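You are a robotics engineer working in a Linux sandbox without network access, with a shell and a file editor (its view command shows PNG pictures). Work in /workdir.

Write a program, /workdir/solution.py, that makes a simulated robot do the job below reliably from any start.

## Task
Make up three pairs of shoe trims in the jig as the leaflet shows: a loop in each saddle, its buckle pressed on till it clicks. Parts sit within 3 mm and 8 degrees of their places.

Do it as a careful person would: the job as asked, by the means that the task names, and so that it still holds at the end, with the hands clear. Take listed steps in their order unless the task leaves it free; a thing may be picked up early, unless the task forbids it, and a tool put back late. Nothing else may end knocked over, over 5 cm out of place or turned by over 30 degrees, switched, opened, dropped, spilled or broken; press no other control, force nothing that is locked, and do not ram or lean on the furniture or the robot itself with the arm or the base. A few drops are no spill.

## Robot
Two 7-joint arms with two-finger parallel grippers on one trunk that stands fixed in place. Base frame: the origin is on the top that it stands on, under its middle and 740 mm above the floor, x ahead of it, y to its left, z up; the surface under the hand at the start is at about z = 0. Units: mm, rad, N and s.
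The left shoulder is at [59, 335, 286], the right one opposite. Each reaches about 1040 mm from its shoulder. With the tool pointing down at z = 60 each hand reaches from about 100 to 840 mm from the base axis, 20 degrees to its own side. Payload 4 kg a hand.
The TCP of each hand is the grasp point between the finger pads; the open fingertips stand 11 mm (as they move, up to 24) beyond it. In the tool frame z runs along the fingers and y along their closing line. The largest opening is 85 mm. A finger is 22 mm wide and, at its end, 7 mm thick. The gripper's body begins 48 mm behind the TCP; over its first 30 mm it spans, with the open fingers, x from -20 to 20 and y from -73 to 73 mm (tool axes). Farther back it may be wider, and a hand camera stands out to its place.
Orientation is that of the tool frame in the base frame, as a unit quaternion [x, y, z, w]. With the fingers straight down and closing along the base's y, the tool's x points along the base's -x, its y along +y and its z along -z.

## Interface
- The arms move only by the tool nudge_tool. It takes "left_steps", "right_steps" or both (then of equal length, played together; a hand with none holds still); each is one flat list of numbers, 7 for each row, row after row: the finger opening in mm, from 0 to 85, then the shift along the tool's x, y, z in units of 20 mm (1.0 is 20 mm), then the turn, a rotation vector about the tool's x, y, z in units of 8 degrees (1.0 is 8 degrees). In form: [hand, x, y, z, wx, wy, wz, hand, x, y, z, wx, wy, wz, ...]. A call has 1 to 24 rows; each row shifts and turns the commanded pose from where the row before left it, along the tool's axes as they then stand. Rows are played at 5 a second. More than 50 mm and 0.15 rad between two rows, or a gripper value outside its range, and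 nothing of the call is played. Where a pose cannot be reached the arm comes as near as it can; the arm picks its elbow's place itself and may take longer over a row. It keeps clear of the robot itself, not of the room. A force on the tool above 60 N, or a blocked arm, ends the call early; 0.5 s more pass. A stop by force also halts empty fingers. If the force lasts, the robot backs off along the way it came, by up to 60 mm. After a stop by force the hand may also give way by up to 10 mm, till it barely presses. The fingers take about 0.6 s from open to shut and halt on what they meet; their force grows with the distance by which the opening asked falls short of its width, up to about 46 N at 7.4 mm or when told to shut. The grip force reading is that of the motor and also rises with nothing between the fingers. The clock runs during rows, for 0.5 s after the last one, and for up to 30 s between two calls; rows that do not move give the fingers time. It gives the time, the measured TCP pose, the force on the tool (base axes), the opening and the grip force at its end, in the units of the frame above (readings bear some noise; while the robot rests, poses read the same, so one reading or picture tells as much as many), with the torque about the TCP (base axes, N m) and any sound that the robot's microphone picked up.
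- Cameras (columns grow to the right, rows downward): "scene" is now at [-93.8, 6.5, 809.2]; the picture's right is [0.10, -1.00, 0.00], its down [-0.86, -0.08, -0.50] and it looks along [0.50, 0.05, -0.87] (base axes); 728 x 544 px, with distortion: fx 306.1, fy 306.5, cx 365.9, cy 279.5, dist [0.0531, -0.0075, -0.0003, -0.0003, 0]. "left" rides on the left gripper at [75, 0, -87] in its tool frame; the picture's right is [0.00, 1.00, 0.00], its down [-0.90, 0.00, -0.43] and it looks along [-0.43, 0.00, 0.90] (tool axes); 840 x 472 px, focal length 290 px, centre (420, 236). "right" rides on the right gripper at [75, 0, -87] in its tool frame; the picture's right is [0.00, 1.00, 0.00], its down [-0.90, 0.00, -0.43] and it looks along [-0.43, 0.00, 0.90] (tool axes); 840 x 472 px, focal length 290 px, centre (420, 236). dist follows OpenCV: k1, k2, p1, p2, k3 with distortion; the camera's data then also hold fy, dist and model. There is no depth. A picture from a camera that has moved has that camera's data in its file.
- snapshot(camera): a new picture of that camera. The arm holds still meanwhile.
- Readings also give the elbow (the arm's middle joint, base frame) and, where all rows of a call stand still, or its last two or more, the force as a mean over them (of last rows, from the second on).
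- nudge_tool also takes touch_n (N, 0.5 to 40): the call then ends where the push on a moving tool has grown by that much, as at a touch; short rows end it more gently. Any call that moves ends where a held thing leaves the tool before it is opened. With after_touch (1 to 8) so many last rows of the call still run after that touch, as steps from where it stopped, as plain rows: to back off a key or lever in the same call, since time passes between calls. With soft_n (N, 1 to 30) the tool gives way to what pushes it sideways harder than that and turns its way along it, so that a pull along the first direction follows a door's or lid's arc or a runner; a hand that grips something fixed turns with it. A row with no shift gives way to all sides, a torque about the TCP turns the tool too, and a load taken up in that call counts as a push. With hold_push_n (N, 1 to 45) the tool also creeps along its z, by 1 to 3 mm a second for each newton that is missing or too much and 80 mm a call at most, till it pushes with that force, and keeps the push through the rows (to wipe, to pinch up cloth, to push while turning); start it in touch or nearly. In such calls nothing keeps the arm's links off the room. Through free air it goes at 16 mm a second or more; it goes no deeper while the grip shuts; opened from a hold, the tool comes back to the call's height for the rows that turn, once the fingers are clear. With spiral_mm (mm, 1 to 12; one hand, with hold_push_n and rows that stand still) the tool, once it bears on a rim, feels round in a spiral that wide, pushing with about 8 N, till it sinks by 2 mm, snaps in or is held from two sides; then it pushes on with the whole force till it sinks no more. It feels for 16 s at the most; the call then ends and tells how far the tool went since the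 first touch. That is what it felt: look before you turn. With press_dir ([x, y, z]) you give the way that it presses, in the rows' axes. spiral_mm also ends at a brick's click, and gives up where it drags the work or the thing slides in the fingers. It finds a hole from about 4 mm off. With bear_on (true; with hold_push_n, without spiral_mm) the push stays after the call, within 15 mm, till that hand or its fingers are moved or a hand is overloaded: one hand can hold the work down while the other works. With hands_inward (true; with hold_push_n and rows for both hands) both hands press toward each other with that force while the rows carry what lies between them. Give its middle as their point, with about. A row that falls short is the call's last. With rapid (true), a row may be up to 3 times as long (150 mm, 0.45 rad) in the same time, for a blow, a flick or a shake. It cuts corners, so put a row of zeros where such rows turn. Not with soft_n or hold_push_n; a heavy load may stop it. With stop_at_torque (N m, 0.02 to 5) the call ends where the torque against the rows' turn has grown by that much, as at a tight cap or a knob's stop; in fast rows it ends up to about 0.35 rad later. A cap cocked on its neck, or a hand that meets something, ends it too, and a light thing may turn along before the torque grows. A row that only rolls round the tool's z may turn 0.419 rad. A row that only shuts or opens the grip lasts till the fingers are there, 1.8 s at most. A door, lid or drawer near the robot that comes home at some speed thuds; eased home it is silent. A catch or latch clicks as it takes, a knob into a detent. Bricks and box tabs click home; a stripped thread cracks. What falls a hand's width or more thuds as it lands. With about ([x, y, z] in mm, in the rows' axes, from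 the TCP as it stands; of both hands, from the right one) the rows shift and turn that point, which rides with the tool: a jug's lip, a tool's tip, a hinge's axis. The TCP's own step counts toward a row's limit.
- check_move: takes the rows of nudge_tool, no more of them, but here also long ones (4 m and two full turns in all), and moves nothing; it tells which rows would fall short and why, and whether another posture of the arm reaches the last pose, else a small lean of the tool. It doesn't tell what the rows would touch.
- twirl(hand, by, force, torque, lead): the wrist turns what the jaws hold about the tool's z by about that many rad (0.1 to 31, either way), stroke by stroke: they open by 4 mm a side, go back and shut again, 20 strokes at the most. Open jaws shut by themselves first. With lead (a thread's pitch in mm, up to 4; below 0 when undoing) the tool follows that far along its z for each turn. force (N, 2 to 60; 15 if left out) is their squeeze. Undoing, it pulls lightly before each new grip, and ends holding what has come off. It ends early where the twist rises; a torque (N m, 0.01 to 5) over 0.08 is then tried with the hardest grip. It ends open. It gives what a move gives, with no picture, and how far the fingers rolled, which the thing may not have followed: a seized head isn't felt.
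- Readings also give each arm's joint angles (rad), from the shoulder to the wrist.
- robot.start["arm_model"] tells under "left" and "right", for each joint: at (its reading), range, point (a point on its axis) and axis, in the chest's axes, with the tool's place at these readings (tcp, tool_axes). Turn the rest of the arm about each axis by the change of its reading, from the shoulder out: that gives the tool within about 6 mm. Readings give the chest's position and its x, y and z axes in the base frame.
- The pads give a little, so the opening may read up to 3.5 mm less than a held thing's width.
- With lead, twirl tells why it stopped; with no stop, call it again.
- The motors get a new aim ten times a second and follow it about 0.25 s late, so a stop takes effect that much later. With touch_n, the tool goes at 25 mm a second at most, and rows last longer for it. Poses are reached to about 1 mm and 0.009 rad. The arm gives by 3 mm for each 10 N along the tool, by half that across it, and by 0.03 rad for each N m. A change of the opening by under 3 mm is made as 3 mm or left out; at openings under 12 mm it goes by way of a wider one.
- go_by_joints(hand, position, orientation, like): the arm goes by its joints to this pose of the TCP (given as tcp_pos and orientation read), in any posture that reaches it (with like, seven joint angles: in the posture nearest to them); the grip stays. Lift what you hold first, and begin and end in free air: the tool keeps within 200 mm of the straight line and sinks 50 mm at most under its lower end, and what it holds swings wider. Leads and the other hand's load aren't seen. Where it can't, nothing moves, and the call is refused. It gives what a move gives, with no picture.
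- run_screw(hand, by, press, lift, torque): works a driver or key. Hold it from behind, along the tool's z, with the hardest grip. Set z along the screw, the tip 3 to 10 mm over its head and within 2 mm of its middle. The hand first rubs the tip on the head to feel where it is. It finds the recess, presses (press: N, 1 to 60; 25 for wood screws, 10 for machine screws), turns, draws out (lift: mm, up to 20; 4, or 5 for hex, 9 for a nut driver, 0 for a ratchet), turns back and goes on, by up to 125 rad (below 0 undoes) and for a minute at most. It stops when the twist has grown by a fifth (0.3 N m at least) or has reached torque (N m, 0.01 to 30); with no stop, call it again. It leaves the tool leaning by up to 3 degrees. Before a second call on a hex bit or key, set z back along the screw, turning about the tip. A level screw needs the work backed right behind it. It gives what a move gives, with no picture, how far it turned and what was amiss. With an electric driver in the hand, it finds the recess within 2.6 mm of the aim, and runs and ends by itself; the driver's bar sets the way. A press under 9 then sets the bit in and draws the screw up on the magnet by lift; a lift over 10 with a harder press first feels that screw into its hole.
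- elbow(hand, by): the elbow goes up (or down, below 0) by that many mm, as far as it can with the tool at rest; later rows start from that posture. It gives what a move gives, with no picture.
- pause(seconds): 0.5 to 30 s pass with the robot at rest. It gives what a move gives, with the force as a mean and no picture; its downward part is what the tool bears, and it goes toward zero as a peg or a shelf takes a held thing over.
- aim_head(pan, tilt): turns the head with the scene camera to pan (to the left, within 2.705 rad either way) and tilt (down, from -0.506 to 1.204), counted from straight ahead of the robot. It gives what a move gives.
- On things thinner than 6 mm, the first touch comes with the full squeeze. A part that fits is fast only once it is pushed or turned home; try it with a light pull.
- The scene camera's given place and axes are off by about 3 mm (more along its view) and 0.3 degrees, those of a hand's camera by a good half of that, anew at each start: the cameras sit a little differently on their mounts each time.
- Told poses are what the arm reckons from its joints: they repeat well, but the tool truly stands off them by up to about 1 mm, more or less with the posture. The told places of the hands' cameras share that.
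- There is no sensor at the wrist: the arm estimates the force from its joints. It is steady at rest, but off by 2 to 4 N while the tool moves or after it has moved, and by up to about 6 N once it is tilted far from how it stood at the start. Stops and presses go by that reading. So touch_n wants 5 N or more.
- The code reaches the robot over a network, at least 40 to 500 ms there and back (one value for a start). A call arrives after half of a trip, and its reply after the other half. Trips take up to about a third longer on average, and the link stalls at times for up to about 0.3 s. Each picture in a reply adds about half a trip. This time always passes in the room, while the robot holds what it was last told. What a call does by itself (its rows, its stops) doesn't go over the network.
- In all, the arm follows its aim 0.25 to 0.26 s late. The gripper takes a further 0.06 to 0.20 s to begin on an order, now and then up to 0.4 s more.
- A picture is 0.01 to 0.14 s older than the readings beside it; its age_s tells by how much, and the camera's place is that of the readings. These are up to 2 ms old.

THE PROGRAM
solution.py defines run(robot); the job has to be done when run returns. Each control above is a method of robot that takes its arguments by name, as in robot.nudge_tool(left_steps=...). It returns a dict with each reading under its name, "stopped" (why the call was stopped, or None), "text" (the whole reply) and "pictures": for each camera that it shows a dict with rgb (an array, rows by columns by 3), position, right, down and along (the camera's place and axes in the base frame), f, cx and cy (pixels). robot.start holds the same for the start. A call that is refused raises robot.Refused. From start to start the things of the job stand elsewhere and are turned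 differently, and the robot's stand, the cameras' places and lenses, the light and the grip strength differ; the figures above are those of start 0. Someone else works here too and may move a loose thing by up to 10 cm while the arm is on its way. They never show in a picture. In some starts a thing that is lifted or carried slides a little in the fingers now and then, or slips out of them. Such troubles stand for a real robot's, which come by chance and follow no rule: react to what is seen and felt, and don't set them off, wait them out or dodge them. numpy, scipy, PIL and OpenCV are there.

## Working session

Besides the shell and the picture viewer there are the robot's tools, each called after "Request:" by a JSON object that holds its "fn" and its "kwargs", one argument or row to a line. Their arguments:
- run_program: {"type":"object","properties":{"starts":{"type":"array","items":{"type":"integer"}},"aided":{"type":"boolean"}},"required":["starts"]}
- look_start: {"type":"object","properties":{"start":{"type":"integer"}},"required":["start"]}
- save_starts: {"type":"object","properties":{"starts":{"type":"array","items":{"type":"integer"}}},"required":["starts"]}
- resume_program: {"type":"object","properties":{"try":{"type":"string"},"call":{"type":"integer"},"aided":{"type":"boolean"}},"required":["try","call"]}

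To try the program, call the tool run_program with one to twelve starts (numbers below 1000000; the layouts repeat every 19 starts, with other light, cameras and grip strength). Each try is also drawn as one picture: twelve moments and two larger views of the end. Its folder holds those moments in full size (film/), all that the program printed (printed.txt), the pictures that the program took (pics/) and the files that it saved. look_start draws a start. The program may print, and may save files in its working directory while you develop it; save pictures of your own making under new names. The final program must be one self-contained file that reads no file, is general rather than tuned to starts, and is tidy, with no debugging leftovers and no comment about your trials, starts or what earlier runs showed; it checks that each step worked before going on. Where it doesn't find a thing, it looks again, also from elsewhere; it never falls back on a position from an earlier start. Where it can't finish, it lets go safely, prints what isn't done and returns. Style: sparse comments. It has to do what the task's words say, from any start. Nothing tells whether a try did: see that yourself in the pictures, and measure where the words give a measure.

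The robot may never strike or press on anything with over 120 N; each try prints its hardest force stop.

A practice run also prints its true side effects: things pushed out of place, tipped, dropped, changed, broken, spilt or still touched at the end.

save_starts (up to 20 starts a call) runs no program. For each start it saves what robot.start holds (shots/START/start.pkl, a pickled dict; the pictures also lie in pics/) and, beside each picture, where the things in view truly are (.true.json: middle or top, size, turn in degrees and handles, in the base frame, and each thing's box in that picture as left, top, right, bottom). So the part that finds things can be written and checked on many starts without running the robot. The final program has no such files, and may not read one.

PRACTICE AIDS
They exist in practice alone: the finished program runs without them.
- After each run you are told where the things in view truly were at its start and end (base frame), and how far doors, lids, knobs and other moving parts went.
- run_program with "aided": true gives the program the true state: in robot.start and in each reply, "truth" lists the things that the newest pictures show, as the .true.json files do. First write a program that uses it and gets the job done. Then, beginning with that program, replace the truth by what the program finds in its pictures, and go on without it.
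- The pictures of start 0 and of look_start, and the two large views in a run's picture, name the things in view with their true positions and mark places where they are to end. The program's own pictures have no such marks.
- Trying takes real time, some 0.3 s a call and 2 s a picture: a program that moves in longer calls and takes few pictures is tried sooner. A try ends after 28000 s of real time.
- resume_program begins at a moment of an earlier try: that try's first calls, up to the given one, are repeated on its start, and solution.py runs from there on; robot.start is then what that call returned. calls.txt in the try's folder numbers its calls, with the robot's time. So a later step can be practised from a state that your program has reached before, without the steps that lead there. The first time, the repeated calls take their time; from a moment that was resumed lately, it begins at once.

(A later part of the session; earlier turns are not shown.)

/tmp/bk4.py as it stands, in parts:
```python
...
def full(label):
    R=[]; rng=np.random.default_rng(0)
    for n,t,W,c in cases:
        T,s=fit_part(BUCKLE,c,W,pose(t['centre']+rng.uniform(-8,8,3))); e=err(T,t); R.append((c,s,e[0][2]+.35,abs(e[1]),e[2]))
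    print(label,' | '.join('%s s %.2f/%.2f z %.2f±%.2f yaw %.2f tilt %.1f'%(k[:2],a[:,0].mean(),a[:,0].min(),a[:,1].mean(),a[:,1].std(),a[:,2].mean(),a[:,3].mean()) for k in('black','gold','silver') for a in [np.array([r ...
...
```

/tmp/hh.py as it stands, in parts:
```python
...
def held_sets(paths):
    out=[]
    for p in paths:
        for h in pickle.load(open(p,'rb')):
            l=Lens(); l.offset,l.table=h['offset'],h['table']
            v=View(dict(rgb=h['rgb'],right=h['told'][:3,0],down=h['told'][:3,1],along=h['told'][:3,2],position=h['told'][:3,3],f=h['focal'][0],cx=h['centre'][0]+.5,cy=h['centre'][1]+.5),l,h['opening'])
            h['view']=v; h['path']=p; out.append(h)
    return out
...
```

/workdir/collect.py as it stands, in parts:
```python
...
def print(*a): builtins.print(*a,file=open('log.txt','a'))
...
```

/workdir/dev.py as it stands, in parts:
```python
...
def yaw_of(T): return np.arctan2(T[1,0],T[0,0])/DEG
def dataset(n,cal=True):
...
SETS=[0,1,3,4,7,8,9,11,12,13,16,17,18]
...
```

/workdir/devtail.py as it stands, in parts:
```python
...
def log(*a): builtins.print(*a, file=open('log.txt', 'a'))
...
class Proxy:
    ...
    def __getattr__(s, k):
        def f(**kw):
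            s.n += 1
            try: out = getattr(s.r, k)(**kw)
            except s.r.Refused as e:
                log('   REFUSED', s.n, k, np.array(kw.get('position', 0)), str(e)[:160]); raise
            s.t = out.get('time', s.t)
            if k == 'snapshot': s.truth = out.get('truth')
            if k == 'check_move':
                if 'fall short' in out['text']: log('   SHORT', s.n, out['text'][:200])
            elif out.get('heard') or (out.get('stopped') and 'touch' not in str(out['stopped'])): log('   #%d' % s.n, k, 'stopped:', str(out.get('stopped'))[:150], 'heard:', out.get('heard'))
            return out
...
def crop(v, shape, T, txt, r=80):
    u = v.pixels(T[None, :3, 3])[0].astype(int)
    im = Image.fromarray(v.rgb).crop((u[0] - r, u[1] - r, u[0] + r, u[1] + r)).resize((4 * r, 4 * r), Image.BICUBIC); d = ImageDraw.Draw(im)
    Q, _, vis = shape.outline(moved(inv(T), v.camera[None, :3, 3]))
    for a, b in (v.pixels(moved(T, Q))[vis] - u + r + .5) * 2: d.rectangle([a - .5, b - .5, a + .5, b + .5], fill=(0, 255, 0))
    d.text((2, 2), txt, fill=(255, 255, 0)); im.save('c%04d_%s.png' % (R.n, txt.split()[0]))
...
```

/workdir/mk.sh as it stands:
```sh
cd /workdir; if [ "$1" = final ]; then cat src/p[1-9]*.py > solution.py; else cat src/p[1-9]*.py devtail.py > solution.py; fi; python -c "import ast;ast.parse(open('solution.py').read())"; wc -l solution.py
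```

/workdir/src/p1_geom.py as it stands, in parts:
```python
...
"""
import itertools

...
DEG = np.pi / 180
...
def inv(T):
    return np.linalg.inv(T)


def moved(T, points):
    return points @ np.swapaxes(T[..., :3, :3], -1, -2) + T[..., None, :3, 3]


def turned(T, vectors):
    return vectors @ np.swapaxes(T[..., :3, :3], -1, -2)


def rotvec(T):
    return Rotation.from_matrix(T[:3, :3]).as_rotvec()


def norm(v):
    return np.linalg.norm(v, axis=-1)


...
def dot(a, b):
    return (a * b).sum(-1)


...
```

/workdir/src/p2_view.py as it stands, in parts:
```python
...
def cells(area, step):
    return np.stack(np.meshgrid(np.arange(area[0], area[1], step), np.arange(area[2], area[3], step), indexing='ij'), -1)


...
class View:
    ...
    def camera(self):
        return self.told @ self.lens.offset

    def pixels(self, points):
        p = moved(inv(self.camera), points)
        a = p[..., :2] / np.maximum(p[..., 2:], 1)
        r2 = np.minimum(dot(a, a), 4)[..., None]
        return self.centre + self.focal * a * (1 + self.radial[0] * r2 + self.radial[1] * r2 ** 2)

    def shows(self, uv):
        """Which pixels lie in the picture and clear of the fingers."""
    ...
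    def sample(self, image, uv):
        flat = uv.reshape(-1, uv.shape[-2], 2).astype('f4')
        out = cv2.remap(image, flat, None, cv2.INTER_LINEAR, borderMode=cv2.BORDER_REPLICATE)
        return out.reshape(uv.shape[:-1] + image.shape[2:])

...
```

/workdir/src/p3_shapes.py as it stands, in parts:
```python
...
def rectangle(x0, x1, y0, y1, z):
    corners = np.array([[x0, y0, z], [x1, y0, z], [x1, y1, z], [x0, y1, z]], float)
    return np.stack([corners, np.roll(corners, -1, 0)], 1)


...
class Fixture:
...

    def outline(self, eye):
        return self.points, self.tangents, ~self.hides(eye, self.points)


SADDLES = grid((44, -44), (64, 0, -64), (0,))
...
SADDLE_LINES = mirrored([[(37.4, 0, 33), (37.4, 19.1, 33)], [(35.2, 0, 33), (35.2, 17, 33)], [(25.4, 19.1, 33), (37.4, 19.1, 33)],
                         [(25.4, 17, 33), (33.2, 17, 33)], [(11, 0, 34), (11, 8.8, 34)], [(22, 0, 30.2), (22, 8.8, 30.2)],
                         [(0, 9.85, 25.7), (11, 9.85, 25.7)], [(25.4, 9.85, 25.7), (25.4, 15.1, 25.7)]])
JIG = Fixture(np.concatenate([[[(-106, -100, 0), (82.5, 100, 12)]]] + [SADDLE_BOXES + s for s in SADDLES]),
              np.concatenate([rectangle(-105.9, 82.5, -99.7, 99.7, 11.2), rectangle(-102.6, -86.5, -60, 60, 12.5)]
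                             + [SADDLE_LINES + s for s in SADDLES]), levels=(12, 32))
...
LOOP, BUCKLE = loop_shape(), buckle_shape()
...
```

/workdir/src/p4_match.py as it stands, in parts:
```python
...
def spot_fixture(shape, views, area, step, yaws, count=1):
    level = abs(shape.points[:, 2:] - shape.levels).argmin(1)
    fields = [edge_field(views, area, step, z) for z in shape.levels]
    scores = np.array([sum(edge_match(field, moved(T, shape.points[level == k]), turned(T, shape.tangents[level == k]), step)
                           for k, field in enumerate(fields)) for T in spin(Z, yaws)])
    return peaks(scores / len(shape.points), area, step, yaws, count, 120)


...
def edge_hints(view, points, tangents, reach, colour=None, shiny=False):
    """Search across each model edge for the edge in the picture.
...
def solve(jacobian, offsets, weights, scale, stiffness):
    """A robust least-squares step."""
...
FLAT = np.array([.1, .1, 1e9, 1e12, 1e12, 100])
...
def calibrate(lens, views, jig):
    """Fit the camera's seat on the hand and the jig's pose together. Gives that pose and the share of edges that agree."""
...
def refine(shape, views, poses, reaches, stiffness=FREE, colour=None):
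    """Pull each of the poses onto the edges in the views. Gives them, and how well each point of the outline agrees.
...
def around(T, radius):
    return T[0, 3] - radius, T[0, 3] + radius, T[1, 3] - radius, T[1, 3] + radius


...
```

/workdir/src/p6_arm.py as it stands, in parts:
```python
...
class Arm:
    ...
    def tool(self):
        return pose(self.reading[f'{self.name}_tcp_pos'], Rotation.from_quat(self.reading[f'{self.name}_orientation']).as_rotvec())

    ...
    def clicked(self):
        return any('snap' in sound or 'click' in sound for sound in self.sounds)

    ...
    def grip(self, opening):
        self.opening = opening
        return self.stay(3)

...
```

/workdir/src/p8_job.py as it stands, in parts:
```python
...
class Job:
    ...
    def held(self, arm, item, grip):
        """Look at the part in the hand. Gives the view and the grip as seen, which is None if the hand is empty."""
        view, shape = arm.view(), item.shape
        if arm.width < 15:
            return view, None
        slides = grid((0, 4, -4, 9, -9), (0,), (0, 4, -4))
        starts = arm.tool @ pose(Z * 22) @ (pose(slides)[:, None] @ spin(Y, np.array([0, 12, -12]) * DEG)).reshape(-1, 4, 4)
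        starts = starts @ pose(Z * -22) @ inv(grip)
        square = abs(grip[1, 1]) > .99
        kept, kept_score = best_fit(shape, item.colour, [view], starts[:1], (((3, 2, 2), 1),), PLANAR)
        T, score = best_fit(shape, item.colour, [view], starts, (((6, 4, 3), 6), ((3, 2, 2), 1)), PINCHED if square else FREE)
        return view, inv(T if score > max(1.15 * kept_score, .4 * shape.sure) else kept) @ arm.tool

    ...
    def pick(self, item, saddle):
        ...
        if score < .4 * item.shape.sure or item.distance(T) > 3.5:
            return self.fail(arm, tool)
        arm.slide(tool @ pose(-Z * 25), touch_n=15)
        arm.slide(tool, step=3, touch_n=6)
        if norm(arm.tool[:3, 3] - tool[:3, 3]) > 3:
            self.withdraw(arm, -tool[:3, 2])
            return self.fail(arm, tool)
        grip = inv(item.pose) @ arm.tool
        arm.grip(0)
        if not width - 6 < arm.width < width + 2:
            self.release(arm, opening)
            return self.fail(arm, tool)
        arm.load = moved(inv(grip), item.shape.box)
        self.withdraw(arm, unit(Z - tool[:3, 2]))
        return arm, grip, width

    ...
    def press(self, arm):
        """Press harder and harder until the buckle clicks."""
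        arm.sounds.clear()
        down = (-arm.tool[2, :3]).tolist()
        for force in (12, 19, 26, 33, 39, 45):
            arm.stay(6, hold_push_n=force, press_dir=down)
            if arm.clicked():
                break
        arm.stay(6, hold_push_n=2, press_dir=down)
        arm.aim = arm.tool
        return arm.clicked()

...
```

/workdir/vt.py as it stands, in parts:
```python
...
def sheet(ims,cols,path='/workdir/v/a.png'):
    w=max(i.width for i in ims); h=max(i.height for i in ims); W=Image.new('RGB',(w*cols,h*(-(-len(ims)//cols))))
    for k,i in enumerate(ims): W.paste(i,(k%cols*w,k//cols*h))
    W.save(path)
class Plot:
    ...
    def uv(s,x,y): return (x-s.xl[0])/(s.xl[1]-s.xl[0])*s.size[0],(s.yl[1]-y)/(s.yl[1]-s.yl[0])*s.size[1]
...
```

```bash
cd /workdir && python - <<'E'
import re
def sub(path, a, b, n=1):
    s=open(path).read(); assert s.count(a)>=1,(path,a); open(path,'w').write(s.replace(a,b) if n==0 else s.replace(a,b,n))
sub('src/p1_geom.py','import itertools','import copy\nimport itertools')
sub('src/p3_shapes.py','''    def outline(self, eye):
        """The outline as seen from there, with''','''    def squeezed(self, axis, width):
        """The part as it looks when it is pinched to this width along that axis."""
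        part, scale = copy.copy(self), np.ones(3)
        scale[axis] = min(1, width / np.ptp(self.skin[:, axis]))
        part.points, part.face = self.points * scale, self.face * scale
        return part

    def outline(self, eye):
        """The outline as seen from there, with''')
sub('src/p8_job.py','''        square = abs(grip[1, 1]) > .99
''','''        square = abs(grip[1, 1]) > .99
        if shape is LOOP:
            shape = shape.squeezed(abs(grip[:2, 1]).argmax(), arm.width)
''')
sub('src/p8_job.py','''if score > max(1.15 * kept_score, .4 * shape.sure) else kept)''','''if score > max((1.03 if item.shape is LOOP else 1.4) * kept_score, .4 * shape.sure) else kept)''')
sub('src/p8_job.py','arm.grip(0)','arm.grip(width - (5 if item.shape is LOOP else 9))')
sub('src/p8_job.py','''            if arm.clicked():
                break
''','''            if arm.clicked() or arm.tool[2, 3] < start - 4:
                break
''')
sub('src/p8_job.py','''        down = (-arm.tool[2, :3]).tolist()
''','''        down, start = (-arm.tool[2, :3]).tolist(), arm.tool[2, 3]
''')
sub('devtail.py','''            s.t = out.get('time', s.t)
''','''            s.t = out.get('time', s.t)
            h = kw.get('hand') or kw.get('camera') or ('left' if 'left_steps' in kw else 'right')
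            if h + '_tcp_pos' in out:
                builtins.print(s.n, k[:5], h[0], out[h + '_tcp_pos'], 'F', out[h + '_ft_force'], 'w', out[h + '_grip_width'], out[h + '_grasp_force'], kw.get(h + '_steps', [''])[0], {a: b for a, b in kw.items() if a in ('touch_n', 'hold_push_n', 'spiral_mm')} or '', out.get('heard') or '', str(out.get('stopped') or '')[:12] + str(out.get('stopped') or '')[30:90], file=open('all.txt', 'a'))
''')
sub('devtail.py',"'touch' not in str","'as much as was asked' not in str")
E
sh mk.sh
```

```text
1364 solution.py
```

Request:
{"fn": "run_program", "kwargs": {
  "starts": [0,4],
  "aided": true
}}

```text
start 0: the program ran to its end; ended at 2619 s after 1470 calls; force stops 0; side effects: none; picture: runs/017_start0/film.png
truly, at the start (base frame, mm): slotted loop middle [364.0, 112.0, 21.0], turned -100.0 degrees; slotted loop middle [374.0, 234.0, 15.0], turned -141.0 degrees; slotted loop middle [222.0, -106.0, 12.0], turned 19.0 degrees; slotted loop middle [368.0, 330.0, 6.0], turned 0.0 degrees; slotted loop middle [274.0, 214.0, 24.0], turned 145.0 degrees; slotted loop middle [265.0, 328.0, 6.0], turned -172.0 degrees; pronged buckle middle [203.0, -307.0, 23.0], turned -12.0 degrees; pronged buckle middle [313.0, -204.0, 23.0], turned -11.0 degrees; pronged buckle middle [224.0, -189.0, 23.0], turned -10.0 degrees; pronged buckle middle [302.0, -263.0, 23.0], turned -9.0 degrees; pronged buckle middle [214.0, -248.0, 23.0], turned -8.0 degrees; pronged buckle middle [292.0, -322.0, 23.0], turned -7.0 degrees; leaflet middle [562.0, -81.0, 133.0], turned -100.0 degrees; buckle rest middle [258.0, -255.0, 9.0], turned -100.0 degrees; loop rest middle [285.0, 194.0, 9.0], turned -81.0 degrees; gauge peg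 middle [355.0, 416.0, 45.0], turned -90.0 degrees
truly, at the end (base frame, mm): slotted loop middle [355.0, 64.0, 32.0], turned 0.0 degrees; slotted loop middle [204.0, -307.0, 24.0], turned 170.0 degrees; slotted loop middle [162.0, -33.0, 6.0], turned -124.0 degrees; slotted loop middle [267.0, 0.0, 32.0], turned 0.0 degrees; slotted loop middle [355.0, -64.0, 32.0], turned 180.0 degrees; slotted loop middle [267.0, -64.0, 32.0], turned 180.0 degrees; pronged buckle middle [137.0, 102.0, 5.0], turned -91.0 degrees; pronged buckle middle [355.0, 64.0, 38.0], turned 0.0 degrees; pronged buckle middle [423.0, -341.0, 5.0], turned -30.0 degrees; pronged buckle middle [148.0, -17.0, 8.0], turned -133.0 degrees; pronged buckle middle [267.0, -64.0, 38.0], turned 0.0 degrees; pronged buckle middle [355.0, -64.0, 38.0], turned -1.0 degrees; fine hole punch middle [305.0, 504.0, 34.0], turned -90.0 degrees; wide hole punch middle [355.0, 504.0, 34.0], turned -90.0 degrees; gauge peg middle [305.0, 460.0, 45.0], turned -90.0 degrees; leather swatch middle [279.0, -650.0, 19.0], turned -90.0 degrees

start 4: the program ran to its end; ended at 2730 s after 1636 calls; force stops 1, the hardest at 60 N; side effects: none; picture: runs/017_start4/film.png
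truly, at the start (base frame, mm): slotted loop middle [406.0, 392.0, 15.0], turned -165.0 degrees; slotted loop middle [174.0, 176.0, 12.0], turned 35.0 degrees; slotted loop middle [168.0, -23.0, 6.0], turned 15.0 degrees; slotted loop middle [182.0, 315.0, 13.0], turned 112.0 degrees; slotted loop middle [224.0, 382.0, 16.0], turned -168.0 degrees; slotted loop middle [321.0, 404.0, 16.0], turned -133.0 degrees; pronged buckle middle [337.0, -216.0, 23.0], turned 4.0 degrees; pronged buckle middle [414.0, -88.0, 23.0], turned 5.0 degrees; pronged buckle middle [324.0, -97.0, 23.0], turned 6.0 degrees; pronged buckle middle [420.0, -147.0, 23.0], turned 7.0 degrees; pronged buckle middle [330.0, -157.0, 23.0], turned 8.0 degrees; pronged buckle middle [426.0, -207.0, 23.0], turned 9.0 degrees; buckle rest middle [375.0, -152.0, 9.0], turned -84.0 degrees; leaflet middle [594.0, 214.0, 133.0], turned -91.0 degrees; loop rest middle [291.0, 348.0, 9.0], turned -106.0 degrees; gauge peg middle [355.0, 516.0, 45.0], turned -90.0 degrees
truly, at the end (base frame, mm): slotted loop middle [355.0, 164.0, 32.0], turned -180.0 degrees; slotted loop middle [413.0, -87.0, 24.0], turned 6.0 degrees; slotted loop middle [267.0, 100.0, 32.0], turned 0.0 degrees; slotted loop middle [355.0, 100.0, 32.0], turned -180.0 degrees; slotted loop middle [139.0, -57.0, 6.0], turned 150.0 degrees; slotted loop middle [330.0, -157.0, 24.0], turned -174.0 degrees; pronged buckle middle [355.0, 164.0, 38.0], turned 0.0 degrees; pronged buckle middle [149.0, 105.0, 5.0], turned 32.0 degrees; pronged buckle middle [267.0, 100.0, 38.0], turned 0.0 degrees; pronged buckle middle [355.0, 100.0, 38.0], turned 0.0 degrees; pronged buckle middle [134.0, -25.0, 9.0], turned 52.0 degrees; pronged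 buckle middle [431.0, 23.0, 5.0], turned 63.0 degrees; gauge peg middle [305.0, 560.0, 45.0], turned -90.0 degrees; fine hole punch middle [305.0, 604.0, 34.0], turned -90.0 degrees; wide hole punch middle [355.0, 604.0, 34.0], turned -90.0 degrees; fine hole punch middle [355.0, 560.0, 34.0], turned -90.0 degrees
```

```bash
cd /workdir && ls runs | tail -3 && cut -c1-175 runs/017_start0/log.txt | grep -v choose | sed 's/  */ /g' | sed -n 1,85p
```

```text
016_start3
017_start0
017_start4
#34 t68 SURVEY 2 rests; red l 0.91 [266 328 6]; red l 0.91 [275 214 24]; black l 0.89 [369 330 6]; silver b 0.53 [ 301 -263 22]; tan l 0.75 [364 113 22]; tan l 0.74 [3
 #38 inspect right 2 views 0.70 [362.2 110.3 22.4] y79.6 t7.8 err [-1.8 -1.7 1.4] -0.4 tilt 6
 #46 pick right w29 lean 8
 #47 held w26.8 part-in-tool [-1.9 0.5 23.9] pitch -1.7 roll -0.2 | was part-in-tool [-0.2 -0.1 22.4] pitch 0.1 roll -0.1 err [-0.5 0. 0.4] -0.4 tilt 6
 #49 held w26.8 part-in-tool [-3.8 -0.6 24.7] pitch -1.4 roll -0.1 | was part-in-tool [-1.9 0.5 23.9] pitch -1.7 roll -0.2 err [-2.7 0.1 -0.5] 0.1 tilt 2
 #52 lower h 0.0 [357.7 63.6 56.6] y-0.2 t178.6 off [-0.5 0.1] F [-0.9, -1.4, 7.1]
 #54 deliver True
 #58 inspect right 2 views 0.85 [ 219.7 -106. 12.7] y18.6 t12.2 err [-2.3 -0. 0.7] -0.4 tilt 11
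 #67 pick right w29 lean 1
 #68 held w26.8 part-in-tool [ 1.1 -1.3 25.9] pitch -10.9 roll -0.0 | was part-in-tool [ 1. -0.3 24.3] pitch -12.0 roll -0.1 err [-2.8 -0.7 -1. ] -0.4 tilt 11
 #70 held w26.8 part-in-tool [ 0.8 -0.2 26. ] pitch -10.9 roll -0.0 | was part-in-tool [ 1.1 -1.3 25.9] pitch -10.9 roll -0.0 err [-2.8 0.6 -1.2] -0.2 tilt 1
 #73 lower h -0.7 [357.5 -0.5 57.7] y-0.3 t169.1 off [-0.5 -0.3] F [1.1, -2.4, 2.6]
 #75 deliver True
 #81 inspect left 2 views 0.94 [275.4 215. 24.6] y144.7 t0.4 err [0.4 0. 0.6] -0.3 tilt 0
 #90 pick left w29 lean 0
 #91 held w26.8 part-in-tool [-0.3 -0.4 23.4] pitch -0.0 roll -0.1 | was part-in-tool [ 0.1 0.5 22.2] pitch 0.1 roll -0.1 err [ 0.5 0. -0.3] 0.0 tilt 0
 #93 held w26.8 part-in-tool [-0.3 -0.2 23.4] pitch -0.0 roll -0.1 | was part-in-tool [-0.3 -0.4 23.4] pitch -0.0 roll -0.1 err [-0. 0.3 -0.5] -0.1 tilt 0
 #96 lower h -0.2 [353.7 -64.3 55.4] y0.4 t179.9 off [ 0.9 -0.2] F [2.1, 0.8, 4.8]
 #98 deliver True
 #103 inspect left 2 views 0.91 [374.7 235. 15.8] y39.6 t18.0 err [0.7 1. 0.8] 0.6 tilt 17
 #112 pick left w29 lean 6
 #113 held w26.8 part-in-tool [ 6.1 0.1 25.9] pitch 11.2 roll -0.4 | was part-in-tool [ 5.8 0.2 25.4] pitch 12.0 roll -0.3 err [0.4 0.5 1.1] 0.2 tilt 17
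 #115 held w26.8 part-in-tool [ 6.2 -0.1 25.9] pitch 11.2 roll -0.4 | was part-in-tool [ 6.1 0.1 25.9] pitch 11.2 roll -0.4 err [-0.1 0.5 0.6] 0.5 tilt 1
 #118 lower h 1.0 [254.1 64.1 56.2] y0.2 t168.8 off [ 1.9 -1.1] F [-0.1, -0.6, -1.3]
 #120 deliver True
 #124 inspect left 2 views 0.88 [368.5 330. 6.3] y0.1 t0.5 err [ 0.5 -0. 0.3] 0.1 tilt 0
 #132 pick left w29 lean 0
 #133 held w26.8 part-in-tool [-0.9 -0.1 23.6] pitch 0.7 roll 0.0 | was part-in-tool [ 0.5 0.3 22. ] pitch 0.1 roll 0.0 err [ 0.5 -0.5 -0.8] 0.3 tilt 0
 #135 held w26.8 part-in-tool [-0.9 -0.3 22.7] pitch 0.3 roll 0.0 | was part-in-tool [-0.9 -0.1 23.6] pitch 0.7 roll 0.0 err [0. 0.3 0.4] -0.0 tilt 1
 #138 lower h 0.2 [266. -0.1 54.7] y-0.0 t179.7 off [ 1.3 -0.6] F [1.4, 0.4, -0.5]
 #140 deliver True
 #145 inspect left 2 views 0.82 [265.4 328.2 6. ] y8.0 t0.3 err [ 0.4 0.2 -0. ] 0.0 tilt 0
 #153 pick left w29 lean 12
 #154 held w26.8 part-in-tool [ 1.1 -0. 22.6] pitch -11.6 roll 0.1 | was part-in-tool [ 1.5 0.3 22.2] pitch -12.1 roll 0.1 err [ 0.2 -0.1 0.5] 0.0 tilt 0
 #156 held w26.8 part-in-tool [ 1.4 -0.1 22.5] pitch -11.6 roll 0.1 | was part-in-tool [ 1.1 -0. 22.6] pitch -11.6 roll 0.1 err [ 0.6 0.2 -0.4] 0.5 tilt 0
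 #159 lower h 1.3 [268.4 -63.9 54.3] y-0.1 t168.4 off [ 1.3 -0. ] F [3.4, -0.4, -0.4]
 #161 deliver True
 #166 inspect right 2 views 0.60 [ 311. -204.2 23. ] y168.8 t0.0 err [-2. -0.2 0. ] -0.2 tilt 0
 #175 FAIL pick 1163 right [ 311. -204.2 45.3] y168.8 t180.0 at [ 311. -203.8 98.1] w 42.1
 #175 pick False
 #179 inspect right 2 views 0.69 [ 311.6 -203.8 22.4] y168.7 t0.0 err [-1.4 -0.8 -0.6] -0.3 tilt 0
 #187 pick right w29 lean 0
 #188 held w28.9 part-in-tool [-0.9 -0.4 21.9] pitch 0.1 roll 0.1 | was part-in-tool [-0. -0.1 21.9] pitch 0.1 roll 0.1 err [-2.1 0.6 -0.2] -0.3 tilt 0
 #190 held w28.9 part-in-tool [-0.6 -0.1 21.9] pitch 0.1 roll 0.1 | was part-in-tool [-0.9 -0.4 21.9] pitch 0.1 roll 0.1 err [-1.7 -0. -0.9] -0.6 tilt 0
 #193 lower h 2.9 [356.3 64.1 59.9] y-0.6 t179.8 off [0. 0.4] F [0.4, -1.3, 1.8]
 #196 held w28.9 part-in-tool [-0.6 -0.4 21.9] pitch 0.1 roll 0.1 | was part-in-tool [-0.6 -0.1 21.9] pitch 0.1 roll 0.1 err [-2.1 0.5 -0.1] -0.7 tilt 0
 #199 lower h 3.1 [355.9 63.7 59.9] y-0.2 t179.8 off [0.5 0. ] F [1.5, -1.2, 3.7]
 #202 held w28.9 part-in-tool [-0.6 -0.6 21.9] pitch 0.1 roll 0.1 | was part-in-tool [-0.6 -0.4 21.9] pitch 0.1 roll 0.1 err [-1.9 0. -0.7] -0.3 tilt 0
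 #205 lower h 3.2 [357.5 63.6 59.9] y-0.3 t179.8 off [ 0.3 -0.1] F [0.3, -1.5, 2.0]
 #208 held w28.9 part-in-tool [-0.2 -0. 21.9] pitch 0.1 roll 0.1 | was part-in-tool [-0.6 -0.6 21.9] pitch 0.1 roll 0.1 err [-2. -0. -0.1] -0.3 tilt 0
 #211 lower h 3.0 [354.5 63.8 59.9] y-0.3 t179.8 off [ 0. -0.1] F [0.0, -1.6, 1.9]
 #214 held w28.9 part-in-tool [-1.1 -0.3 21.9] pitch 0.1 roll 0.1 | was part-in-tool [-0.2 -0. 21.9] pitch 0.1 roll 0.1 err [-2.3 -0. -1. ] -0.4 tilt 0
 #217 lower h 3.1 [356.5 65.2 59.9] y-0.2 t179.8 off [ 0.5 -0.2] F [0.0, -2.2, 2.0]
 #220 held w28.9 part-in-tool [-0.1 -0.5 21.9] pitch 0.1 roll 0.1 | was part-in-tool [-1.1 -0.3 21.9] pitch 0.1 roll 0.1 err [-1.9 0.1 -0.8] -0.5 tilt 0
 #223 lower h 3.1 [356.1 62.3 59.9] y-0.1 t179.8 off [0.4 0.7] F [1.5, -0.4, 1.1]
 #228 lower h -0.3 [140.1 -60.5 26.6] y0.4 t179.8 off [0.2 0.4] F [1.2, -1.9, 1.1]
 #230 laid [140. -60. 4.7] y180.0 t0.0
 #230 deliver False
 #235 inspect right 2 views 0.63 [140.2 -60.1 6.1] y0.8 t0.0 err [-1.8 -0.1 1.1] -0.2 tilt 0
 #245 FAIL pick 1163 right [140.2 -60.1 28.4] y0.8 t180.0 at [140.8 -60.5 98.8] w 41.6
 #245 pick False
 #250 inspect right 2 views 0.66 [140.3 -59.1 5.2] y1.1 t0.0 err [-1.7 -0.1 0.2] 0.1 tilt 0
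 #260 FAIL pick 1163 right [140.3 -59.1 27.5] y-178.9 t180.0 at [140.2 -59.5 97.8] w 41.6
 #260 pick False
 #266 inspect left 2 views 0.62 [142.2 -57.9 4.4] y1.1 t0.0 err [ 0.2 0.1 -0.6] 0.1 tilt 0
 #275 pick left w29 lean 0
 #276 held w28.9 part-in-tool [-1.1 0.6 22.1] pitch 0.2 roll 0.2 | was part-in-tool [-0.5 -0.3 22.1] pitch 0.2 roll 0.2 err [0.1 0.6 0.6] 0.6 tilt 0
 #278 held w28.9 part-in-tool [-0.8 0.1 22.1] pitch 0.2 roll 0.2 | was part-in-tool [-1.1 0.6 22.1] pitch 0.2 roll 0.2 err [ 0.4 0.3 -0.4] -0.3 tilt 0
 #281 lower h 0.8 [354.5 63.9 60.1] y-179.9 t179.7 off [-0.1 -0.4] F [-1.7, 1.3, 1.3]
 #285 nudge_tool stopped: None heard: snap
 #286 press True z 59.6
 #288 deliver True
 #295 inspect right 3 views 0.49 [ 300.8 -263.4 22.7] y170.0 t0.0 err [-1.2 -0.4 -0.3] -1.0 tilt 0
 #304 pick right w29 lean 0
 #305 held w29.1 part-in-tool [-0.1 0. 22. ] pitch -0.2 roll -0.1 | was part-in-tool [-0.1 -0.2 22. ] pitch -0.2 roll -0.1 err [-1.9 -0.3 0.3] -0.3 tilt 0
 #307 held w29.1 part-in-tool [-0. -0.1 22. ] pitch -0.2 roll -0.1 | was part-in-tool [-0.1 0. 22. ] pitch -0.2 roll -0.1 err [-1.3 -0.2 -0. ] -0.3 tilt 0
 #310 lower h 3.1 [355.5 -0.6 60. ] y0.1 t179.7 off [0.4 0.4] F [0.1, -2.8, 0.3]
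 #313 held w29.1 part-in-tool [ 0. -0.2 22. ] pitch -0.2 roll -0.1 | was part-in-tool [-0. -0.1 22. ] pitch -0.2 roll -0.1 err [-1.8 -0.1 0.2] 0.1 tilt 0
 #316 lower h 3.2 [355.6 -0.2 60. ] y-0.3 t179.7 off [0.9 0.4] F [-0.5, -1.8, 3.3]
 #319 held w29.1 part-in-tool [-0.1 -0.4 22. ] pitch -0.2 roll -0.1 | was part-in-tool [ 0. -0.2 22. ] pitch -0.2 roll -0.1 err [-1.5 0.1 -0.8] 0.2 tilt 0
 #322 lower h 3.4 [357. -0.6 60. ] y0.1 t179.7 off [0.3 0.6] F [-1.8, -2.1, 1.4]
 #325 held w29.1 part-in-tool [ 0.2 -0.3 22. ] pitch -0.2 roll -0.1 | was part-in-tool [-0.1 -0.4 22. ] pitch -0.2 roll -0.1 err [-1.5 0.1 -0.7] -2.5 tilt 0
 #328 lower h 0.8 [354.2 -0.7 60. ] y2.2 t179.7 off [0.2 0.1] F [-0.6, -0.4, 4.0]
 #335 press False z 59.1
 #338 held w29.1 part-in-tool [-0.5 -0.4 20.9] pitch 2.2 roll -0.0 | was part-in-tool [ 0.2 -0.3 22. ] pitch -0.2 roll -0.1 err [-2. 0.7 -0.9] -0.6 tilt 0
```

```bash
cd /workdir && cat > /tmp/h3.py <<'E'
import sys; sys.path.insert(0,'/tmp'); sys.path.insert(0,'/workdir')
from hh import *
H=[h for h in held_sets(['runs/017_start0/held.pkl'])]
ims=[]
for h in H[:34]:
    v=h['view']; J=h['jig']
    if norm(h['tool'][:2,3]-J[:2,3])>90: continue
    P,s=refine(JIG,[v],J[None],(5,4,3,2,2),FLAT)
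    print(h['n'],h['tool'][:3,3],'jig',J[:2,3],'%.2f'%yaw_of(J),'->',P[0,:2,3],'%.2f'%yaw_of(P[0]),'%.2f'%s[0],'off',h['offset'][:3,3],rotvec(h['offset'])/DEG)
    if h['n'] in (190,278):
        im=Image.fromarray(v.rgb).resize((1680,944),Image.BICUBIC); d=ImageDraw.Draw(im)
        Q,_,vis=JIG.outline(moved(inv(P[0]),v.camera[None,:3,3])); uv=v.pixels(moved(P[0],Q)); 
        for a,b in (uv[vis&v.shows(uv)]+.5)*2: d.rectangle([a-.5,b-.5,a+.5,b+.5],fill=(0,255,0))
        ims.append(im.crop((440,100,1240,800)))
sheet(ims,2)
E
python /tmp/h3.py | sed 's/  */ /g'
```

```text
49 [354.9 63.4 109.1] jig [307.73 -0.71] -0.82 -> [308.67 0.61] -0.49 0.54 off [ 1.76 1.65 -0.4 ] [ 0.11 -0.12 0.22]
70 [358.3 -2.7 113.4] jig [309.94 -1.34] -0.41 -> [309.43 0.11] -0.44 0.54 off [ 1.76 1.65 -0.4 ] [ 0.11 -0.12 0.22]
93 [353.3 -65. 107.9] jig [309.23 -0.25] -0.07 -> [308.84 -0.36] 0.40 0.38 off [-2.46 -0.72 0.41] [ 0.09 0.13 -0.06]
115 [252.8 63.2 113.8] jig [308.84 -0.36] 0.40 -> [309.34 0.46] 0.14 0.52 off [-2.46 -0.72 0.41] [ 0.09 0.13 -0.06]
135 [265.7 0. 108.1] jig [309.34 0.46] 0.14 -> [309.19 0.34] 0.14 0.48 off [-2.46 -0.72 0.41] [ 0.09 0.13 -0.06]
156 [268.7 -63.9 113.9] jig [309.19 0.34] 0.14 -> [309.07 0.22] 0.13 0.44 off [-2.46 -0.72 0.41] [ 0.09 0.13 -0.06]
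190 [356.9 63.9 108. ] jig [311.27 -0.06] -0.60 -> [311.06 0.64] -0.59 0.36 off [ 1.76 1.65 -0.4 ] [ 0.11 -0.12 0.22]
196 [356.4 64.1 107.8] jig [311.06 0.64] -0.59 -> [310.93 0.36] -0.41 0.36 off [ 1.76 1.65 -0.4 ] [ 0.11 -0.12 0.22]
202 [355.7 63.5 108.2] jig [310.93 0.36] -0.41 -> [311.05 0.53] -0.51 0.37 off [ 1.76 1.65 -0.4 ] [ 0.11 -0.12 0.22]
208 [356.2 64. 108.8] jig [311.05 0.53] -0.51 -> [311.19 0.11] -0.44 0.38 off [ 1.76 1.65 -0.4 ] [ 0.11 -0.12 0.22]
214 [355.8 63.7 107.9] jig [311.19 0.11] -0.44 -> [311. 0.43] -0.44 0.38 off [ 1.76 1.65 -0.4 ] [ 0.11 -0.12 0.22]
220 [356.2 63.7 108.2] jig [311. 0.43] -0.44 -> [311.58 0.5 ] -0.44 0.38 off [ 1.76 1.65 -0.4 ] [ 0.11 -0.12 0.22]
278 [354.7 62. 107.7] jig [311.18 -1.58] 0.09 -> [311.32 0.03] 0.10 0.52 off [-2.46 -0.72 0.41] [ 0.09 0.13 -0.06]
307 [355.8 -0.3 108. ] jig [311.42 0.03] -0.63 -> [311.43 -0.04] -0.51 0.40 off [ 1.76 1.65 -0.4 ] [ 0.11 -0.12 0.22]
313 [356.3 -0.4 108.2] jig [311.43 -0.04] -0.51 -> [311.56 0.4 ] -0.45 0.42 off [ 1.76 1.65 -0.4 ] [ 0.11 -0.12 0.22]
319 [355.7 -0.3 108.2] jig [311.56 0.4 ] -0.45 -> [311.44 0.27] -0.50 0.43 off [ 1.76 1.65 -0.4 ] [ 0.11 -0.12 0.22]
325 [355.4 -0.2 108.3] jig [311.44 0.27] -0.50 -> [311.64 -0.06] -0.50 0.43 off [ 1.76 1.65 -0.4 ] [ 0.11 -0.12 0.22]
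338 [355.6 -0.7 108. ] jig [311.64 -0.06] -0.50 -> [311.54 0.14] -0.51 0.43 off [ 1.76 1.65 -0.4 ] [ 0.11 -0.12 0.22]
344 [354.7 -0.6 109.1] jig [311.54 0.14] -0.51 -> [311.35 0.34] -0.49 0.38 off [ 1.76 1.65 -0.4 ] [ 0.11 -0.12 0.22]
409 [354.3 0.2 108.9] jig [310.95 0.38] 0.06 -> [311.13 0.17] 0.11 0.63 off [-2.46 -0.72 0.41] [ 0.09 0.13 -0.06]
421 [355.5 0.4 108.3] jig [311.13 0.17] 0.11 -> [311.43 0.15] 0.11 0.63 off [-2.46 -0.72 0.41] [ 0.09 0.13 -0.06]
```

View /workdir/v/a.png

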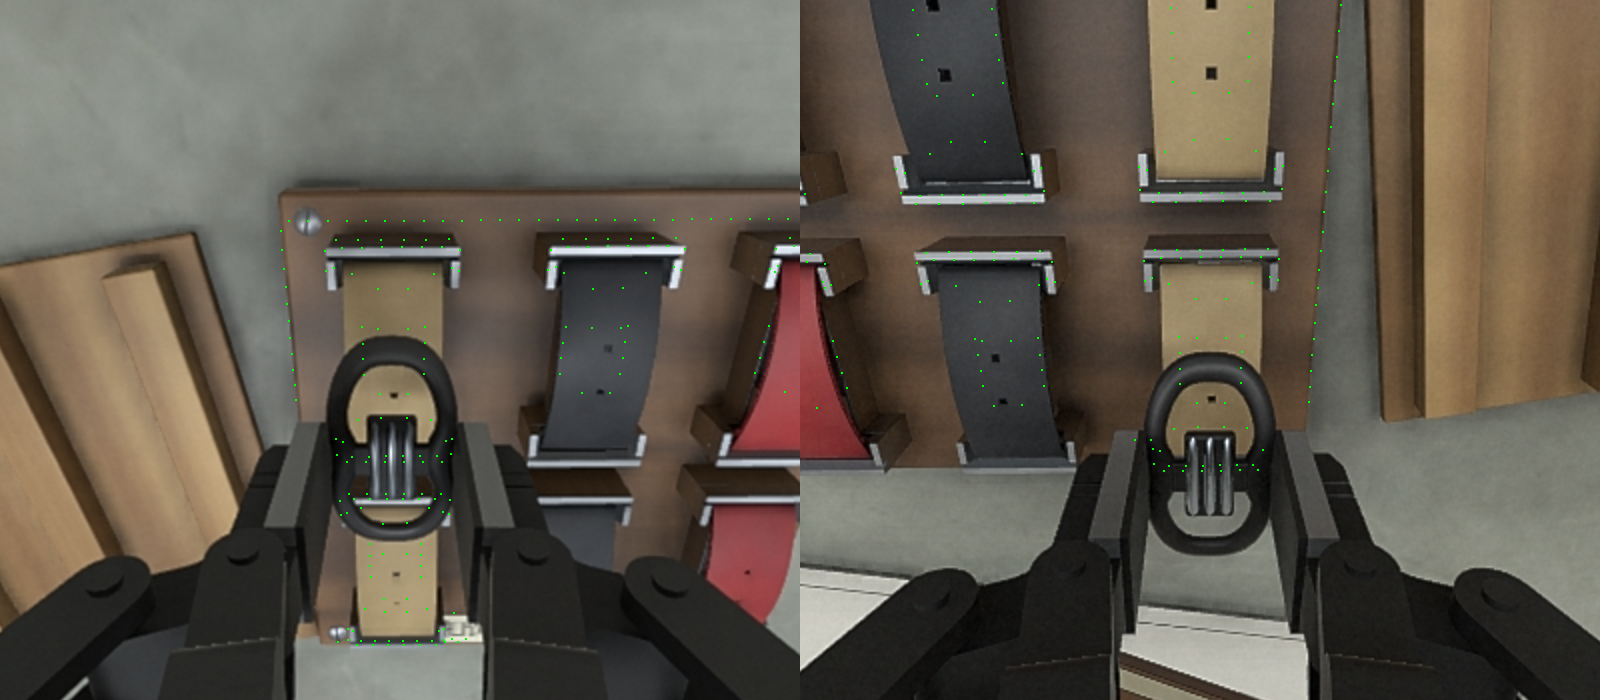

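```bash
cd /workdir && cat > /tmp/j1.py <<'E'
import sys; sys.path.insert(0,'/workdir')
from dev import *
from vt import sheet
ims=[]
for n in (0,4,9):
    d=dataset(n); J=d['jig']; print(n,J[:3,3],yaw_of(J))
    V=[v for v in d['cal'] if v.arm=='left']
    area=(-125,115,-115,115); s=.4
    xy=cells(area,s); out=0;cnt=0
    for v in V:
        P=moved(J,np.dstack([xy,np.full(xy.shape[:2],12)])); uv=v.pixels(P); k=v.shows(uv)[...,None]
        out=out+v.sample(v.rgb,uv)*k.astype(float); cnt=cnt+k
    im=Image.fromarray((out/np.maximum(cnt,1)).astype('u1')); dr=ImageDraw.Draw(im)
    for p in JIG.points[JIG.points[:,2]<13]:
        a,b=(p[1]-area[2])/s,(p[0]-area[0])/s; dr.rectangle([a-.5,b-.5,a+.5,b+.5],fill=(0,255,0))
    ims.append(im)
sheet(ims,3)
E
python /tmp/j1.py
```

```text
0 [311.38   0.12   0.  ] 0.12941962018142067
4 [311.69  99.98   0.  ] -0.10583115242492055
9 [261.5   49.88   0.  ] 0.04723590709911741
```

View /workdir/v/a.png

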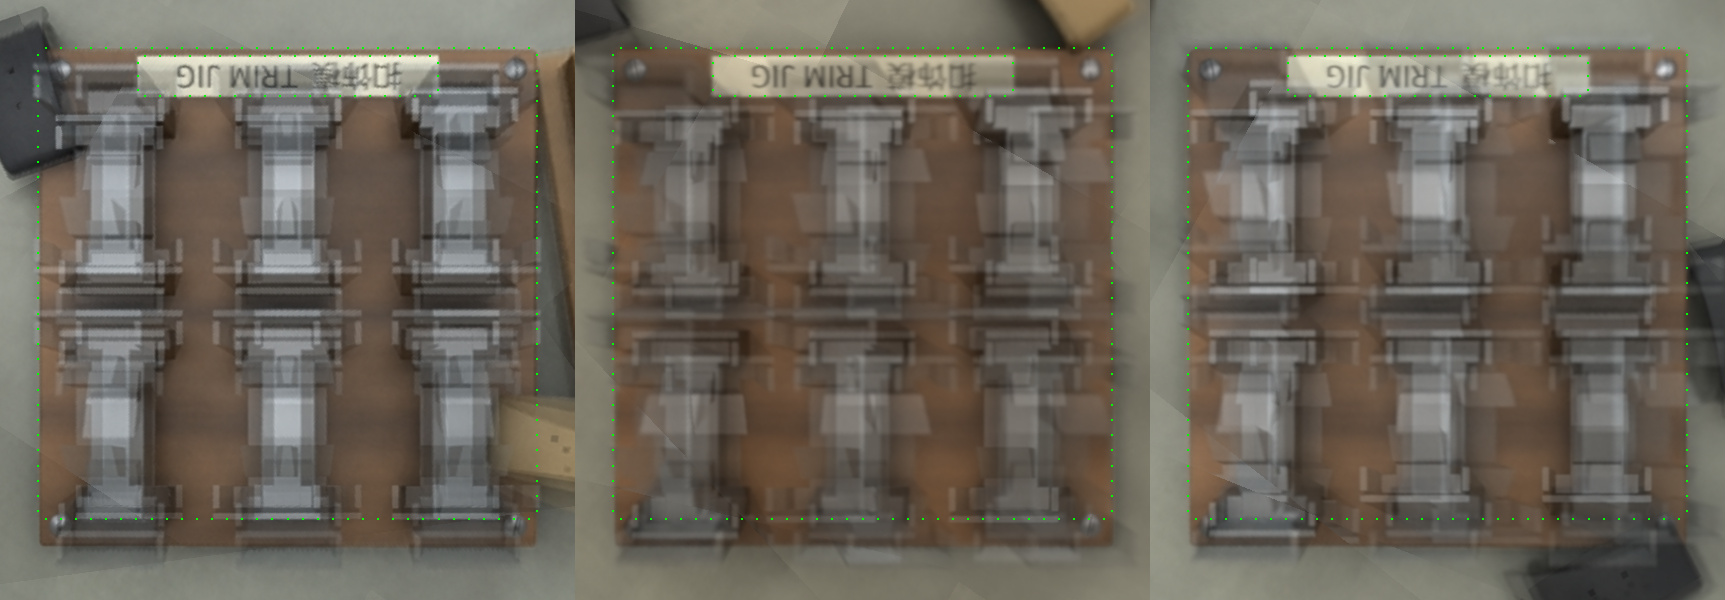

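```bash
cd /workdir && sed -i 's/(82.5, 100, 12)/(93, 100, 12)/; s/rectangle(-105.9, 82.5, /rectangle(-105.9, 92.9, /' src/p3_shapes.py && cat > /tmp/j2.py <<'E'
import sys; sys.path.insert(0,'/workdir')
from dev import *
# residual per model line, in mm along the model's normal
lines=np.concatenate([rectangle(-105.9, 92.9, -99.7, 99.7, 11.2), rectangle(-102.6, -86.5, -60, 60, 12.5)]+[SADDLE_LINES + s for s in SADDLES])
ids=np.concatenate([np.full(max(1, round(norm(b - a) / 6)),k if k<8 else 8+(k-8)%8) for k,(a,b) in enumerate(lines)])
cen=np.concatenate([np.tile([-6,0,0] if k<4 else [-94,0,0] if k<8 else SADDLES[(k-8)//32],(max(1, round(norm(b - a) / 6)),1)) for k,(a,b) in enumerate(lines)])
nrm=np.cross(JIG.tangents,Z); nrm*=np.sign(dot(nrm,JIG.points-cen))[:,None]
A={}
for n in SETS:
    d=dataset(n); s=''
    for arm in ('left','right'):
        V=[v for v in d['cal'] if v.arm==arm]; l=d['lens'][arm]; l.offset=np.eye(4)
        J,sc=calibrate(l,V,spot_fixture(JIG,V,around(d['jig'],150),1.5,np.arange(-4,5)*DEG)[0][1])
        s+=' | %s %s %.2f sc %.2f off %s'%(arm[0],J[:2,3],yaw_of(J),sc,l.offset[:3,3])
        for v in V:
            P,t,vis=JIG.outline(moved(inv(J),v.camera[None,:3,3])); W=moved(J,P)
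            o,rate,st,sh=edge_hints(v,W,turned(J,t),2)
            r=dot(rate,turned(J,nrm)); rz=rate[:,2]; ok=vis&sh&(abs(r)>.3)
            # polarity: brightness outside minus inside
            g=lambda k:v.sample(v.image,v.pixels(moved(J,P+k*nrm))[None])[0].mean(-1)
            pol=np.log((g(.9)+10)/(g(-.9)+10))
            for i in np.flatnonzero(ok): A.setdefault(ids[i],[]).append((o[i],r[i],rz[i],st[i],pol[i]))
    print(n,s)
for k in sorted(A):
    a=np.array(A[k]); g=a[:,3]>.6
    x=solve(a[g,1:3],a[g,0],np.ones(g.sum()),.5,np.array([.01,.01]))
    res=a[g,0]-a[g,1:3]@x
    print(k,lines[k].tolist() if k<8 else SADDLE_LINES[k-8].tolist(),'n',len(a),'strong %.2f'%g.mean(),'dn,dz',x,'mad %.2f'%np.median(abs(res)),'outside brighter %.2f'%(a[:,4]>0).mean())
E
python /tmp/j2.py | sed 's/  */ /g'
```

```text
0 | l [311.39 0.12] 0.11 sc 0.88 off [-2.21 -0.85 0.57] | r [309.52 -0.59] -0.23 sc 0.81 off [ 0.79 0.81 -0.91]
1 | l [310.64 99.52] -0.14 sc 0.74 off [0.52 0.02 2.4 ] | r [312.28 98.51] -0.31 sc 0.87 off [-0.34 -2.78 5.24]
3 | l [260.76 50.25] 0.24 sc 0.82 off [0.76 0.88 0.49] | r [260.42 50.35] -0.02 sc 0.77 off [ 0.07 -1.27 2.42]
4 | l [311.69 99.98] -0.11 sc 0.82 off [0.24 0.92 3.84] | r [310.23 99.41] -0.05 sc 0.91 off [ 0.21 -0.99 0.35]
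7 | l [260.82 50.58] 0.28 sc 0.78 off [ 0.26 -0.97 -0.02] | r [260.71 49.6 ] -0.14 sc 0.80 off [ 1.25 -0.74 2.44]
8 | l [311.4 99.88] -0.01 sc 0.71 off [ 0.4 1.02 -1.49] | r [312. 101.35] 0.02 sc 0.77 off [ 0.56 1.2 -0.67]
9 | l [261.5 49.87] 0.08 sc 0.80 off [ 0.33 -0.69 -0.86] | r [260.39 50.72] -0.26 sc 0.82 off [ 0.89 1.27 -0.66]
11 | l [311.48 50.25] -0.01 sc 0.87 off [ 0.4 -1.85 0.78] | r [310.04 49.42] 0.17 sc 0.86 off [-0.94 0.03 -1.65]
12 | l [311.18 -49.39] 0.02 sc 0.83 off [-0.5 -1.26 -0.86] | r [311.34 -50.76] 0.21 sc 0.82 off [ 0.41 -1.26 2.68]
13 | l [ 310.33 -299.28] 0.35 sc 0.82 off [-0.83 1.98 -4.52] | r [ 312.01 -300.82] 0.12 sc 0.87 off [0.9 1.28 0.29]
16 | l [261.58 49.83] -0.16 sc 0.78 off [ 2.48 -0.48 -0.73] | r [260.2 50.55] -0.10 sc 0.87 off [-1.11 2.92 0.59]
17 | l [311.74 0.39] 0.06 sc 0.88 off [-0.64 -0.85 3.24] | r [310.77 -0.84] -0.22 sc 0.86 off [-0.25 -0.4 -1.44]
18 | l [310.92 98.75] -0.09 sc 0.82 off [ 1.19 -1.35 1.48] | r [312.28 99.9 ] 0.22 sc 0.78 off [-1.33 0.85 2.98]
0 [[-105.9, -99.7, 11.2], [92.9, -99.7, 11.2]] n 2538 strong 0.96 dn,dz [0.05 0.05] mad 0.21 outside brighter 0.85
1 [[92.9, -99.7, 11.2], [92.9, 99.7, 11.2]] n 2105 strong 0.96 dn,dz [0.29 0.75] mad 0.37 outside brighter 0.59
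2 [[92.9, 99.7, 11.2], [-105.9, 99.7, 11.2]] n 2692 strong 0.93 dn,dz [-0.06 0.17] mad 0.23 outside brighter 0.70
3 [[-105.9, 99.7, 11.2], [-105.9, -99.7, 11.2]] n 2191 strong 0.96 dn,dz [ 0.05 -0.21] mad 0.21 outside brighter 0.82
4 [[-102.6, -60.0, 12.5], [-86.5, -60.0, 12.5]] n 162 strong 0.96 dn,dz [0.08 0.09] mad 0.19 outside brighter 0.04
5 [[-86.5, -60.0, 12.5], [-86.5, 60.0, 12.5]] n 1095 strong 1.00 dn,dz [ 0.07 -0.17] mad 0.13 outside brighter 0.02
6 [[-86.5, 60.0, 12.5], [-102.6, 60.0, 12.5]] n 145 strong 1.00 dn,dz [ 0.1 -0. ] mad 0.20 outside brighter 0.00
7 [[-102.6, 60.0, 12.5], [-102.6, -60.0, 12.5]] n 1505 strong 0.97 dn,dz [-0. 0.03] mad 0.15 outside brighter 0.03
8 [[37.4, 0.0, 33.0], [37.4, 19.1, 33.0]] n 6947 strong 0.98 dn,dz [0.05 0.06] mad 0.18 outside brighter 0.12
9 [[35.2, 0.0, 33.0], [35.2, 17.0, 33.0]] n 6972 strong 0.99 dn,dz [-0.04 0.08] mad 0.16 outside brighter 0.97
10 [[25.4, 19.1, 33.0], [37.4, 19.1, 33.0]] n 4736 strong 0.99 dn,dz [0.03 0.06] mad 0.30 outside brighter 0.30
11 [[25.4, 17.0, 33.0], [33.2, 17.0, 33.0]] n 2372 strong 0.99 dn,dz [-0.11 0.1 ] mad 0.23 outside brighter 0.97
12 [[11.0, 0.0, 34.0], [11.0, 8.8, 34.0]] n 2479 strong 0.98 dn,dz [-0.08 0.1 ] mad 0.16 outside brighter 0.82
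13 [[22.0, 0.0, 30.2], [22.0, 8.8, 30.2]] n 2409 strong 0.91 dn,dz [ 0.05 -0.02] mad 0.22 outside brighter 0.50
14 [[0.0, 9.85, 25.7], [11.0, 9.85, 25.7]] n 4907 strong 0.98 dn,dz [ 0.03 -0.02] mad 0.22 outside brighter 0.01
15 [[25.4, 9.85, 25.7], [25.4, 15.1, 25.7]] n 2277 strong 1.00 dn,dz [-0.1 -0.03] mad 0.26 outside brighter 0.98
```

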